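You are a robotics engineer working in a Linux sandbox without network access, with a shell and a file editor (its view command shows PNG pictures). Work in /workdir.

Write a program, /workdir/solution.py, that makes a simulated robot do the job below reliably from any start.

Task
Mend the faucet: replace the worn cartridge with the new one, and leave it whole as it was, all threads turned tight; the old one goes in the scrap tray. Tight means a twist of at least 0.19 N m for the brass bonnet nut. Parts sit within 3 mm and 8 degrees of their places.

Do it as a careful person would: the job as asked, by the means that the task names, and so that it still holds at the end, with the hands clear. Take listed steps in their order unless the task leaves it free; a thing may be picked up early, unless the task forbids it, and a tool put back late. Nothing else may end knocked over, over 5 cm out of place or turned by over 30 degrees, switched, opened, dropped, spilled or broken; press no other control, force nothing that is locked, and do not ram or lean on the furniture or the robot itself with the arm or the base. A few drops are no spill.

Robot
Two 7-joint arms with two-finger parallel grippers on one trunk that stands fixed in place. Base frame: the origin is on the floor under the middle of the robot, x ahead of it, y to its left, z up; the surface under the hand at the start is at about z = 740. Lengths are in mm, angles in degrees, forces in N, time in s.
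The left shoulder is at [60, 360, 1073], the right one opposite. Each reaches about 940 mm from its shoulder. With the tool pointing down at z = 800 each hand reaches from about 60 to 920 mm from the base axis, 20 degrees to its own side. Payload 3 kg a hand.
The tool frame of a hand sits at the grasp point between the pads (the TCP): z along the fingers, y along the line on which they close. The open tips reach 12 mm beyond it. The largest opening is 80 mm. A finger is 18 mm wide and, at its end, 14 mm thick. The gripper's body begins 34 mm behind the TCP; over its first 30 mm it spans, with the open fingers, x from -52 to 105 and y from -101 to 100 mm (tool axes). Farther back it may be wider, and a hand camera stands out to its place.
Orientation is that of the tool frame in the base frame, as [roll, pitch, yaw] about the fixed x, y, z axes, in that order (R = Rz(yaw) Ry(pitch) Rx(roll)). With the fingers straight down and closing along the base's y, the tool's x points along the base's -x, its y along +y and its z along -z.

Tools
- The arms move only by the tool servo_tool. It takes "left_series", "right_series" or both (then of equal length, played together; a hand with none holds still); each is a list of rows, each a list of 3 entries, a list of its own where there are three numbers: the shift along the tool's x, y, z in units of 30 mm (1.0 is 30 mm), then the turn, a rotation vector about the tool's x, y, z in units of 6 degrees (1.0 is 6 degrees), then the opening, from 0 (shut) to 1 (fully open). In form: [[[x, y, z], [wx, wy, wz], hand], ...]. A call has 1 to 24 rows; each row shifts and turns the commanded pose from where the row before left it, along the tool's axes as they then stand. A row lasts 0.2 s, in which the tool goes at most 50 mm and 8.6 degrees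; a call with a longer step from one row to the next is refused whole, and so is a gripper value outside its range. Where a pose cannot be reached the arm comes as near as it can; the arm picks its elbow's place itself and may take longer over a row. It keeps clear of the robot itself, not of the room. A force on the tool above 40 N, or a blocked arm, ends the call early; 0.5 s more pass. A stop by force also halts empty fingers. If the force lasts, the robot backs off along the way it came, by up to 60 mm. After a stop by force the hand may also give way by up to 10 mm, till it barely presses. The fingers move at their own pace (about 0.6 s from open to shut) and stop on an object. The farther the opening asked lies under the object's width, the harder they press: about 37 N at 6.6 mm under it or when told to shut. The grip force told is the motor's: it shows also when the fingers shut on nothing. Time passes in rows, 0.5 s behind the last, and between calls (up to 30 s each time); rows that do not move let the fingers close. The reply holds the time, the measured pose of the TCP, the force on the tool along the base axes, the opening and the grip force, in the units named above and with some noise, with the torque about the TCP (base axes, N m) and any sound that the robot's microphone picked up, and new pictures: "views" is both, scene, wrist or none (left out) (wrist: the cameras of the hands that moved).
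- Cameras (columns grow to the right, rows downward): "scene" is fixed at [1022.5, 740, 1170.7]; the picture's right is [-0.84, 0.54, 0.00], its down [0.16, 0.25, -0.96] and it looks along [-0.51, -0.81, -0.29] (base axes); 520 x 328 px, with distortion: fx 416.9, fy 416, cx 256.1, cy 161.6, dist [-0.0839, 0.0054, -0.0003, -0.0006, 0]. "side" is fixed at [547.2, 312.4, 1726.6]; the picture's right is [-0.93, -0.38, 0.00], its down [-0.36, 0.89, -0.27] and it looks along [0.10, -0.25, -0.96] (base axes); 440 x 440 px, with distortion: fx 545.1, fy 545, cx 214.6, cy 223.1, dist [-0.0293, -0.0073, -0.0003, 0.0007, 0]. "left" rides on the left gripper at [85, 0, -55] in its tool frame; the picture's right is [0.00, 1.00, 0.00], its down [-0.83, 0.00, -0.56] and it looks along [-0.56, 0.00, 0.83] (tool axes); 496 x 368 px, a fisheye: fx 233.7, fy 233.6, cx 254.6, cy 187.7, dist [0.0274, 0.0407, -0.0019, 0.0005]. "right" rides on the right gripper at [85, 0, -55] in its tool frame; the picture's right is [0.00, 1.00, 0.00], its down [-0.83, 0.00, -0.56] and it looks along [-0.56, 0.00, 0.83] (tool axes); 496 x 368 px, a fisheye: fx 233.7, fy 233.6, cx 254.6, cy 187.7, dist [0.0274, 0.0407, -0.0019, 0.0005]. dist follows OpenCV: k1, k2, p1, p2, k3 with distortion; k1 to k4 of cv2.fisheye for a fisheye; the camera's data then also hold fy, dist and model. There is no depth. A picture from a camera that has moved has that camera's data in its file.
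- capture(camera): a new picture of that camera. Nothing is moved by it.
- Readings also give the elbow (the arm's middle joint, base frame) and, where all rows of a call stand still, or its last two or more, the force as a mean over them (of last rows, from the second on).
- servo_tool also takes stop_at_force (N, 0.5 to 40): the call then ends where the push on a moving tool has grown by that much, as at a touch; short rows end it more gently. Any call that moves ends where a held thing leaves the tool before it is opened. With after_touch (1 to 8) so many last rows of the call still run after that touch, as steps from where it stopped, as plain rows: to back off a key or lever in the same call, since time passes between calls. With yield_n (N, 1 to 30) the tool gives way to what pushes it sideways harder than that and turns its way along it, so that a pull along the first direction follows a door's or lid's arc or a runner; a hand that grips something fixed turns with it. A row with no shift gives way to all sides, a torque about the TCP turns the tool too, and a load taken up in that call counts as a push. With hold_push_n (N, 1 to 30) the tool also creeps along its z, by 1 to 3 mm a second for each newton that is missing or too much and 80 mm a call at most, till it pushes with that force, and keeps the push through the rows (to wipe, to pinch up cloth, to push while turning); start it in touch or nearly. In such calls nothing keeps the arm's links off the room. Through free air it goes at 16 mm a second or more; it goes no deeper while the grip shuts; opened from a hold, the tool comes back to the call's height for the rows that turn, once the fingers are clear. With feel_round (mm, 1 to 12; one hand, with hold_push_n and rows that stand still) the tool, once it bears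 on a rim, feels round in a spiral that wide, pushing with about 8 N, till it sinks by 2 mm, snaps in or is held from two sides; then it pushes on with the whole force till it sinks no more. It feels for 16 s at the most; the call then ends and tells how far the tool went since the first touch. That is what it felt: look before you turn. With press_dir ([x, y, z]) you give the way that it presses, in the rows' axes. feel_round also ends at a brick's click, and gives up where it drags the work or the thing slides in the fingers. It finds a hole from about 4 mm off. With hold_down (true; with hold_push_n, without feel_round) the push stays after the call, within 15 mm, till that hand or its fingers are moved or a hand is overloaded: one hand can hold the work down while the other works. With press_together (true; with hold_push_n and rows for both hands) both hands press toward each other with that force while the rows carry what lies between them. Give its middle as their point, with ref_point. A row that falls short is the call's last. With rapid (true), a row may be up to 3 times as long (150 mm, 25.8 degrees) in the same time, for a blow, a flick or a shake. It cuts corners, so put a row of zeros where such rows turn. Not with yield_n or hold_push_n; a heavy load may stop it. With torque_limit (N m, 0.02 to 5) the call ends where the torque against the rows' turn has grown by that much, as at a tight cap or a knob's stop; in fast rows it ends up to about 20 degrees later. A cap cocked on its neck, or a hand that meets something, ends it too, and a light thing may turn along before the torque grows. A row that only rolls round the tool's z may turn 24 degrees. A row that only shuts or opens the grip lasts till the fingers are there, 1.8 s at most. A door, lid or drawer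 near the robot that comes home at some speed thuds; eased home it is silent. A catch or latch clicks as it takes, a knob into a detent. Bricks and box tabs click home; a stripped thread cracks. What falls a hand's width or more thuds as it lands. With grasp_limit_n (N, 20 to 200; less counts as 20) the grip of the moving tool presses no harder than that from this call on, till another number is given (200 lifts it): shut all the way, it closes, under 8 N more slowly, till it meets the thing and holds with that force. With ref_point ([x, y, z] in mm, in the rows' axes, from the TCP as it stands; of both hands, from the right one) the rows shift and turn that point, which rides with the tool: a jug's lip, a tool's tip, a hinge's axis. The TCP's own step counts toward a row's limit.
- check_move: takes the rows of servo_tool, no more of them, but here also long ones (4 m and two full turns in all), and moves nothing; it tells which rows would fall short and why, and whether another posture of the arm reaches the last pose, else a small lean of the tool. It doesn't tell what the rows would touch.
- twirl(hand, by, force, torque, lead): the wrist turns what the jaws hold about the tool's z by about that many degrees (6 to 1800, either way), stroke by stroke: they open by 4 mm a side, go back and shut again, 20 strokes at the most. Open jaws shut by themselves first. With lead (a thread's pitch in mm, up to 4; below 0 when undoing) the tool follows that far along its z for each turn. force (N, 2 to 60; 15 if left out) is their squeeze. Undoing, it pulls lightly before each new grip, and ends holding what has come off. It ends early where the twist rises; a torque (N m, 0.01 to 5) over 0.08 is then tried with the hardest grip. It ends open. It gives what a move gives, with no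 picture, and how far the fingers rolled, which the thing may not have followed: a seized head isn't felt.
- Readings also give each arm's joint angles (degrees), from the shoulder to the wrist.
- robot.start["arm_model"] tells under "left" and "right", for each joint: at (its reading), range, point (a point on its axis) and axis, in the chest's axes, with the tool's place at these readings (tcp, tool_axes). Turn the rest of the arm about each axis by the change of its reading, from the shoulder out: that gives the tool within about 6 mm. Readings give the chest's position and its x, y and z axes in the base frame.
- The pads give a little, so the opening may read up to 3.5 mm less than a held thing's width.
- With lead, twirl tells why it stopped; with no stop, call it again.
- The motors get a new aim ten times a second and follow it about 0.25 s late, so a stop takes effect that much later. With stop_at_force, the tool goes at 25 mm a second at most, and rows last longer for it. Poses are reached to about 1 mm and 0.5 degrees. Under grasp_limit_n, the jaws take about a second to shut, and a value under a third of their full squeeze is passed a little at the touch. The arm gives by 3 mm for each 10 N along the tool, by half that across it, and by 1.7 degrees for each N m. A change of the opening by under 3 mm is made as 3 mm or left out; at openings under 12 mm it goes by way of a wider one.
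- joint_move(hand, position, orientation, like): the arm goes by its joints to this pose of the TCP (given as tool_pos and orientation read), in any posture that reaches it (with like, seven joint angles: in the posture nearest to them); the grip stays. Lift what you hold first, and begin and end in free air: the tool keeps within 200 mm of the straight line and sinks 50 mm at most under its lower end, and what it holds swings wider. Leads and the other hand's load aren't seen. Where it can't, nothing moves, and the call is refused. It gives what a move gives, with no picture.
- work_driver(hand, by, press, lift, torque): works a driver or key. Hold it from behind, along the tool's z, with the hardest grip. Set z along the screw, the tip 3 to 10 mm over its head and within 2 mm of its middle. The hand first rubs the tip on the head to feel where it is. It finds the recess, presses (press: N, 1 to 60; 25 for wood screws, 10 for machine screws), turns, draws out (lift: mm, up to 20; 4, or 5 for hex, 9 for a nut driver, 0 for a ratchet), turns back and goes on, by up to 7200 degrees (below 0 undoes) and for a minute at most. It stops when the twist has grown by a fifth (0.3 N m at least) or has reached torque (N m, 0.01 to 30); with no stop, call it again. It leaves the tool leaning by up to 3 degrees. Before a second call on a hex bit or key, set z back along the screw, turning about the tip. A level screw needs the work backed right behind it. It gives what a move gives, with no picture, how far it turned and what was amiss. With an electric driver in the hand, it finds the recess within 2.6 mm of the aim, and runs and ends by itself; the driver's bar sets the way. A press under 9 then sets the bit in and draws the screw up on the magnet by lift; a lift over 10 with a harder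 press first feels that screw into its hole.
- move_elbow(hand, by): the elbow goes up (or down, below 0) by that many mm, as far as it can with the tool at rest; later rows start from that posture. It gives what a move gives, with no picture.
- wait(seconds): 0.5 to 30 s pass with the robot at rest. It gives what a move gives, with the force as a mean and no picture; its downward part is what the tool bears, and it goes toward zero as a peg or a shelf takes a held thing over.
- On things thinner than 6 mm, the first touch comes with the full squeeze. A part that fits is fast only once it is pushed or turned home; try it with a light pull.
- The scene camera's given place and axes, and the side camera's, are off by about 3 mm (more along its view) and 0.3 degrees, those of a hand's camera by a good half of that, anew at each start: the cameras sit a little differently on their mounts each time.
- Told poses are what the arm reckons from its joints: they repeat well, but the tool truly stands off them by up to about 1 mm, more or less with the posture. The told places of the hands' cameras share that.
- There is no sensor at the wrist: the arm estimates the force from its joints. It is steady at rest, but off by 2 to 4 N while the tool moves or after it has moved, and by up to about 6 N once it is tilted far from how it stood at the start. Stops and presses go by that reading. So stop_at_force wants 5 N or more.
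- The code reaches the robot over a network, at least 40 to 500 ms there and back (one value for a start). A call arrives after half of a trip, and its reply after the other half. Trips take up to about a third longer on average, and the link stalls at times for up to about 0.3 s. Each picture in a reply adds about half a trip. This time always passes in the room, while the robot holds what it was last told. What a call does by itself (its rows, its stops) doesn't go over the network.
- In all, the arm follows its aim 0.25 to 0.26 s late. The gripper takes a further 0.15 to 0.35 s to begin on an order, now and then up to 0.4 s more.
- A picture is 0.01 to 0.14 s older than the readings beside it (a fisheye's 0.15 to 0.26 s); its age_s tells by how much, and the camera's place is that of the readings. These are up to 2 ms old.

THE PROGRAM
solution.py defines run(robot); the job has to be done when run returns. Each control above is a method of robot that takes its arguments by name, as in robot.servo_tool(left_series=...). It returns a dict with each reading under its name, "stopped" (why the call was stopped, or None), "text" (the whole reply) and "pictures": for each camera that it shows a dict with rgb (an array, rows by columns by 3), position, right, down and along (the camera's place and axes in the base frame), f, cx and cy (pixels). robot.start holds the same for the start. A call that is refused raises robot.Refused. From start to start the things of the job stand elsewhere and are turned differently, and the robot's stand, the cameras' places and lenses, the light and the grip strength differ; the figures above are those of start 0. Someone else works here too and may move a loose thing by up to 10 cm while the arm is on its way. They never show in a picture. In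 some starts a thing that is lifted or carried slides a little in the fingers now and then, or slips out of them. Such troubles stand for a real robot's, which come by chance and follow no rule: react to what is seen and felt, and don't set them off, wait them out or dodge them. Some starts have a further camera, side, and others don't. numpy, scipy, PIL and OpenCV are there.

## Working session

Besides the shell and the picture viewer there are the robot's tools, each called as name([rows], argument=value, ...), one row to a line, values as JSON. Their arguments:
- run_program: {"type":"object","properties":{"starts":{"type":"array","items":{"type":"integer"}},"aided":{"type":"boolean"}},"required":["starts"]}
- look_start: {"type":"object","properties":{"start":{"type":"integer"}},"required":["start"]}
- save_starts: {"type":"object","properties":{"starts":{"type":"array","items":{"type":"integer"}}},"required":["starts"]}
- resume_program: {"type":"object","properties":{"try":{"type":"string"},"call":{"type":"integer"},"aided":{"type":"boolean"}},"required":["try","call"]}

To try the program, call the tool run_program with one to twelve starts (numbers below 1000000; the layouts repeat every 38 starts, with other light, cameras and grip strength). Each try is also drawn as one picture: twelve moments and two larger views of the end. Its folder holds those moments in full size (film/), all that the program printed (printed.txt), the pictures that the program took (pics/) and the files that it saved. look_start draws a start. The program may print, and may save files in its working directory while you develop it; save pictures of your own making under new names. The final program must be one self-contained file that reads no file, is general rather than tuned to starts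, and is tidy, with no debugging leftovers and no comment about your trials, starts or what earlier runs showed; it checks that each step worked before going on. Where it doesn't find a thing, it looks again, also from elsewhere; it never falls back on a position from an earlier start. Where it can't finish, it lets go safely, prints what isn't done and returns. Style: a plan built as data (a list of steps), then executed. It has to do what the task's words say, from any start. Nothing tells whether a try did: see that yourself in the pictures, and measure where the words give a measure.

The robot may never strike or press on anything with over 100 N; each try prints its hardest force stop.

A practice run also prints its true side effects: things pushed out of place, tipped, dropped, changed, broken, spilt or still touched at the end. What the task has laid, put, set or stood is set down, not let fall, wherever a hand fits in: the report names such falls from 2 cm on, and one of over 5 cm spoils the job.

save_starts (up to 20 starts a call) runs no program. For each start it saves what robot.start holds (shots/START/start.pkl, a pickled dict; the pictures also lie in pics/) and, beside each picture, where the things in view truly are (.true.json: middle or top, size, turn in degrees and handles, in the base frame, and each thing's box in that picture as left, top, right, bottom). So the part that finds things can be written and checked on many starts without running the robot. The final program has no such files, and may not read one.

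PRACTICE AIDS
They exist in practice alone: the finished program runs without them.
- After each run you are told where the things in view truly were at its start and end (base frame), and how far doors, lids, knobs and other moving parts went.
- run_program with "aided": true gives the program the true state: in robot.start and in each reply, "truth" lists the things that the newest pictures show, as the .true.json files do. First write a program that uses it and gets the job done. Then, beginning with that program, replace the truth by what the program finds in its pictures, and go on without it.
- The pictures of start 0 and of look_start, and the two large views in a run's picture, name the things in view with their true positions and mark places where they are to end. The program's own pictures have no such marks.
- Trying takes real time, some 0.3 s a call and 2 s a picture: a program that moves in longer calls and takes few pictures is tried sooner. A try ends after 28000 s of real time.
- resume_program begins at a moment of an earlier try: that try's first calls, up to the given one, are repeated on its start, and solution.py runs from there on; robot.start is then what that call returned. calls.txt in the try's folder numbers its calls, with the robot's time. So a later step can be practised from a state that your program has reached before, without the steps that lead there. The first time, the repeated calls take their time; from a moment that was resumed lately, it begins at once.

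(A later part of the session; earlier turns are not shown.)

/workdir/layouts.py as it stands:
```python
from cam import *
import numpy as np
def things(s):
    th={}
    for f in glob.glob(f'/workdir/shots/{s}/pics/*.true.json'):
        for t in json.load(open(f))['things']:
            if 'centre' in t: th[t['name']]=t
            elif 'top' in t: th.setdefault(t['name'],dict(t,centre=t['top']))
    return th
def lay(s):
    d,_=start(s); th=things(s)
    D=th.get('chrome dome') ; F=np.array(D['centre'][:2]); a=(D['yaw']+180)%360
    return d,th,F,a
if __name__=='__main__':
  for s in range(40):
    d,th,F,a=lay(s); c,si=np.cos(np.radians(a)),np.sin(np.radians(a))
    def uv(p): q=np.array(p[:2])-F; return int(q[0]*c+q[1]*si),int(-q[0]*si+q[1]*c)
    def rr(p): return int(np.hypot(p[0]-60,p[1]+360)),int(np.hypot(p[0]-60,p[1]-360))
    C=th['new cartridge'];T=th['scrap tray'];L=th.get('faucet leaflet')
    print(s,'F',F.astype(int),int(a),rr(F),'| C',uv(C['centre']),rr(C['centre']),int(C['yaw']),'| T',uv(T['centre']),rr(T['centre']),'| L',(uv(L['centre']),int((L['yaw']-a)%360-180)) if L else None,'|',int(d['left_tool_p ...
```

```bash
mkdir -p /workdir/dev; cd /workdir; cat > dev/base.py <<'E'
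import cv2
import numpy as np
from scipy.optimize import least_squares
from scipy.spatial.transform import Rotation

BENCH_Z = 740.0
HIGH_Z = 1050.0


class Failed(Exception):
    """A step cannot be finished."""


def wrap(angle):
    return (angle + 180.0) % 360.0 - 180.0


def along(angle):
    return np.stack([np.cos(np.radians(angle)), np.sin(np.radians(angle))], -1)


def bearing(vector):
    return np.degrees(np.arctan2(vector[..., 1], vector[..., 0]))


def turned(points, angle):
    """Points turned about the vertical through the origin."""
    points = np.array(points, float)
    c, s = along(angle)
    points[..., :2] = points[..., :2] @ np.array([[c, s], [-s, c]])
    return points


def tool_axes(heading, lean=0.0):
    """Fingers down, the camera looking along heading, the tips swung that way by lean."""
    swing = Rotation.from_euler("ZY", [heading, -lean], degrees=True)
    return swing.as_matrix() @ np.diag([-1.0, 1.0, -1.0])


class Picture:
    def __init__(self, data, tool=None):
        self.rgb = data["rgb"]
        self.focal = np.array([data["f"], data.get("fy", data["f"])])
        self.centre = np.array([data["cx"], data["cy"]])
        self.dist = np.array(data.get("dist", np.zeros(5)), float)
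        self.fisheye = data.get("model") == "fisheye"
        u, _, vt = np.linalg.svd([data["right"], data["down"], data["along"]])
        self.told = np.array(data["position"], float), u @ vt
        self.place, self.axes = self.told
        self.tool = tool
        logs = np.log(cv2.GaussianBlur(self.rgb.astype(np.float32), (0, 0), 0.8) + 4)
        self.tint = np.dstack([logs[..., 0] - logs[..., 1], logs[..., 1] - logs[..., 2]])
        self.light = logs.mean(2)

    def project(self, points):
        q = (np.asarray(points, float) - self.place) @ self.axes.T
        k = self.dist
        if self.fisheye:
            r = np.hypot(q[..., 0], q[..., 1]) + 1e-9
            t = np.minimum(np.arctan2(r, q[..., 2]), 1.5)
            scale = t * np.polyval([k[3], k[2], k[1], k[0], 1], t * t) / r
            return q[..., :2] * scale[..., None] * self.focal + self.centre
        x, y = np.moveaxis(np.clip(q[..., :2] / np.maximum(q[..., 2:], 1e-3), -1.2, 1.2), -1, 0)
        r2 = x * x + y * y
        scale = np.polyval([k[4], k[1], k[0], 1], r2)
        x, y = (x * scale + 2 * k[2] * x * y + k[3] * (r2 + 2 * x * x),
                y * scale + 2 * k[3] * x * y + k[2] * (r2 + 2 * y * y))
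        return np.stack([x, y], -1) * self.focal + self.centre

    def sample(self, image, points):
        pixels = self.project(points).astype(np.float32)
        return cv2.remap(image.astype(np.float32), pixels[..., 0], pixels[..., 1], cv2.INTER_LINEAR)


def grid(centre, half, pitch, z):
    steps = np.arange(-(half // pitch), half // pitch + 1) * pitch
    x, y = np.meshgrid(centre[0] + steps, centre[1] + steps)
    return np.dstack([x, y, np.full_like(x, z)])


class Arm:
    def __init__(self, robot, side):
        self.robot, self.side = robot, side
        self.sign = 1 if side == "left" else -1
        self.shoulder = np.array(robot.start["arm_model"][side]["point"][0]) + robot.start["chest position"]
        self.reply = robot.start
        self.opening = 80.0
        self.take_measured_pose()

    def reading(self, name):
        return np.array(self.reply[f"{self.side}_{name}"], float)

    def measured_axes(self):
        return Rotation.from_euler("xyz", self.reading("orientation"), degrees=True).as_matrix()

    def measured_heading(self):
        rough = bearing(self.reading("tool_pos") - self.shoulder) + self.sign * self.reading("joint angles")[6]
        return rough + wrap(bearing(self.measured_axes()[:, 1]) - 90 - rough)

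    def take_measured_pose(self):
        self.pos, self.axes = self.reading("tool_pos"), self.measured_axes()
        self.heading = self.measured_heading()
        self.lean = np.degrees(np.arcsin(-self.axes[2, 0]))

    def reach(self, z):
        return 88 + np.sqrt(717.0 ** 2 - (z + 210 - self.shoulder[2]) ** 2)

    def within_reach(self, pos, spare=15.0):
        out = np.asarray(pos[:2]) - self.shoulder[:2]
        scale = min(1.0, (self.reach(pos[2]) - spare) / np.linalg.norm(out))
        return np.append(self.shoulder[:2] + out * scale, pos[2])

    def mid_heading(self, pos):
        return bearing(np.asarray(pos)[:2] - self.shoulder[:2]) - 45 * self.sign

    def move(self, pos=None, heading=None, lean=None, step=40.0, turn=8.0, rest=0, **options):
        start = np.array([*self.pos, self.heading, self.lean])
        goal = np.array([*(self.pos if pos is None else pos), self.heading if heading is None else heading,
                         self.lean if lean is None else lean], float)
        way = goal - start
        count = int(np.ceil(max(np.linalg.norm(way[:3]) / step, np.linalg.norm(way[3:]) / turn, 1)))
        rows = []
        for share in np.minimum(np.arange(1, count + rest + 1) / count, 1):
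            pose = start + way * share
            axes = tool_axes(*pose[3:])
            spin = Rotation.from_matrix(self.axes.T @ axes).as_rotvec(degrees=True)
            rows.append([(self.axes.T @ (pose[:3] - self.pos) / 30).tolist(), (spin / 6).tolist(), self.opening / 80])
            self.pos, self.axes = pose[:3], axes
        self.heading, self.lean = goal[3:]
        for first in range(0, len(rows), 24):
            self.reply = self.robot.servo_tool(**{f"{self.side}_series": rows[first:first + 24]}, **options)
            if self.reply["stopped"]:
                self.take_measured_pose()
                return self.reply["stopped"]
        return None

    def look(self):
        data = self.robot.capture(camera=self.side)["pictures"][self.side]
        return Picture(data, (self.reading("tool_pos"), self.measured_axes()))


def rough_tray(pictures):
    points = grid((550, 0), 900, 6.0, BENCH_Z + 15)
    votes = sum(cv2.blur(p.sample(p.tint[..., 0] > 0.7, points), (13, 13)) for p in pictures)
    return points.reshape(-1, 3)[votes.argmax()], votes.max()
E
cat > t3.py <<'E'
from layouts import *; import sys; sys.path.insert(0,'dev'); from base import *
for s in range(40):
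    d,th,F,a=lay(s)
    out=[]
    for cams in (('left','right','scene'),('left','scene'),('right','scene')):
        p,v=rough_tray([Picture(d['pictures'][c]) for c in cams]); out.append((int(np.linalg.norm(p[:2]-th['scrap tray']['centre'][:2])),round(float(v),1)))
    print(s,out,end='; ')
E
python3 t3.py
cat > solution.py <<'E'
import sys,pickle; sys.path.insert(0,'/workdir/dev')
from base import *
def run(robot):
    arms=[Arm(robot,s) for s in ('right','left')]
    T,_=rough_tray([Picture(p) for p in robot.start['pictures'].values()])
    D=[t for t in robot.start['truth'] if t['name']=='chrome dome'][0]; F=np.array(D['centre'][:2])
    arms.sort(key=lambda a:max(np.linalg.norm(F-a.shoulder[:2])+60,np.linalg.norm(T[:2]-a.shoulder[:2])))
    a,b=arms; log=[]
    def show(a,tag): print(tag,a.side,'cmd',a.pos.round(2),round(a.heading,1),'err',(a.reading('tool_pos')-a.pos).round(2),round(a.measured_heading()-a.heading,2),a.reading('orientation'),a.reading('joint angles'),a.reading('wrist_force'),a.reply['stopped'],a.reply['time_s'])
    def look(tag):
        d=robot.capture(camera=a.side); log.append(dict(tag=tag,data=d['pictures'][a.side],tool=(a.reading('tool_pos'),a.measured_axes()),truth=d.get('truth'),side=a.side)); show(a,tag)
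    b.move([b.pos[0],b.pos[1],max(b.pos[2],1100)]); b.move([b.shoulder[0]+340,b.shoulder[1],1120]); show(b,'idle')
    a.move([a.pos[0],a.pos[1],max(a.pos[2],HIGH_Z)])
    for k in (-120,0,120):
        h=a.mid_heading(T)+k*-a.sign
        P=a.within_reach(np.append(T[:2]-35*along(h),HIGH_Z),25)
        a.move(P,h,0,rest=2); look('survey')
    P=a.within_reach(np.append(F,HIGH_Z)); a.move(P)
    for k,z in ((130,990),(45,935),(-40,935),(-125,935),(0,935),(90,990)):
        h=a.mid_heading(F)+k*-a.sign
        a.move(a.within_reach(np.append(F,z),4),h,rest=2); look('close')
    pickle.dump(log,open('log.pkl','wb'))
E
```

```text
0 [(8, 2.9), (14, 1.9), (14, 1.9)]; 1 [(2, 2.9), (2, 1.9), (2, 1.9)]; 2 [(4, 2.9), (2, 2.0), (11, 1.9)]; 3 [(16, 2.7), (6, 1.9), (25, 1.8)]; 4 [(6, 3.0), (6, 2.0), (6, 2.0)]; 5 [(12, 2.8), (17, 2.0), (12, 1.9)]; 6 [(12, 2.8), (12, 1.9), (15, 1.9)]; 7 [(4, 2.9), (7, 1.9), (7, 1.9)]; 8 [(17, 2.9), (11, 2.0), (17, 1.9)]; 9 [(12, 2.1), (7, 1.9), (23, 1.2)]; 10 [(14, 2.2), (9, 1.8), (19, 1.4)]; 11 [(17, 2.6), (13, 2.0), (26, 1.7)]; 12 [(6, 2.8), (12, 1.9), (12, 1.9)]; 13 [(8, 2.8), (8, 1.9), (8, 1.9)]; 14 [(6, 2.9), (6, 1.9), (13, 1.9)]; 15 [(8, 2.9), (5, 2.0), (24, 2.0)]; 16 [(20, 2.3), (10, 1.9), (20, 1.4)]; 17 [(13, 3.0), (18, 2.0), (13, 2.0)]; 18 [(9, 2.7), (5, 1.9), (17, 1.8)]; 19 [(8, 2.7), (8, 1.9), (16, 1.8)]; 20 [(2, 2.9), (4, 1.9), (8, 1.9)]; 21 [(11, 2.7), (5, 1.9), (19, 1.8)]; 22 [(15, 2.7), (12, 1.9), (23, 1.8)]; 23 [(5, 2.9), (3, 1.9), (13, 1.9)]; 24 [(5, 2.9), (9, 1.9), (5, 1.9)]; 25 [(13, 2.5), (8, 2.0), (13, 1.5)]; 26 [(19, 2.6), (15, 2.0), (19, 1.6)]; 27 [(14, 2.7), (12, 1.9), (21, 1.7)]; 28 [(10, 2.7), (2, 1.9), (18, 1.8)]; 29 [(11, 2.8), (11, 1.9), (17, 1.8)]; 30 [(17, 2.5), (8, 2.0), (22, 1.6)]; 31 [(16, 2.2), (16, 1.9), (22, 1.3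)]; 32 [(14, 2.8), (19, 1.9), (14, 1.8)]; 33 [(3, 2.8), (3, 1.9), (3, 1.9)]; 34 [(6, 2.9), (6, 1.9), (6, 1.9)]; 35 [(10, 2.8), (17, 2.0), (10, 1.8)]; 36 [(11, 2.9), (13, 1.9), (17, 2.0)]; 37 [(13, 2.7), (13, 1.9), (15, 1.8)]; 38 [(15, 2.6), (12, 1.9), (23, 1.7)]; 39 [(2, 2.8), (10, 1.9), (2, 1.9)]; 
```

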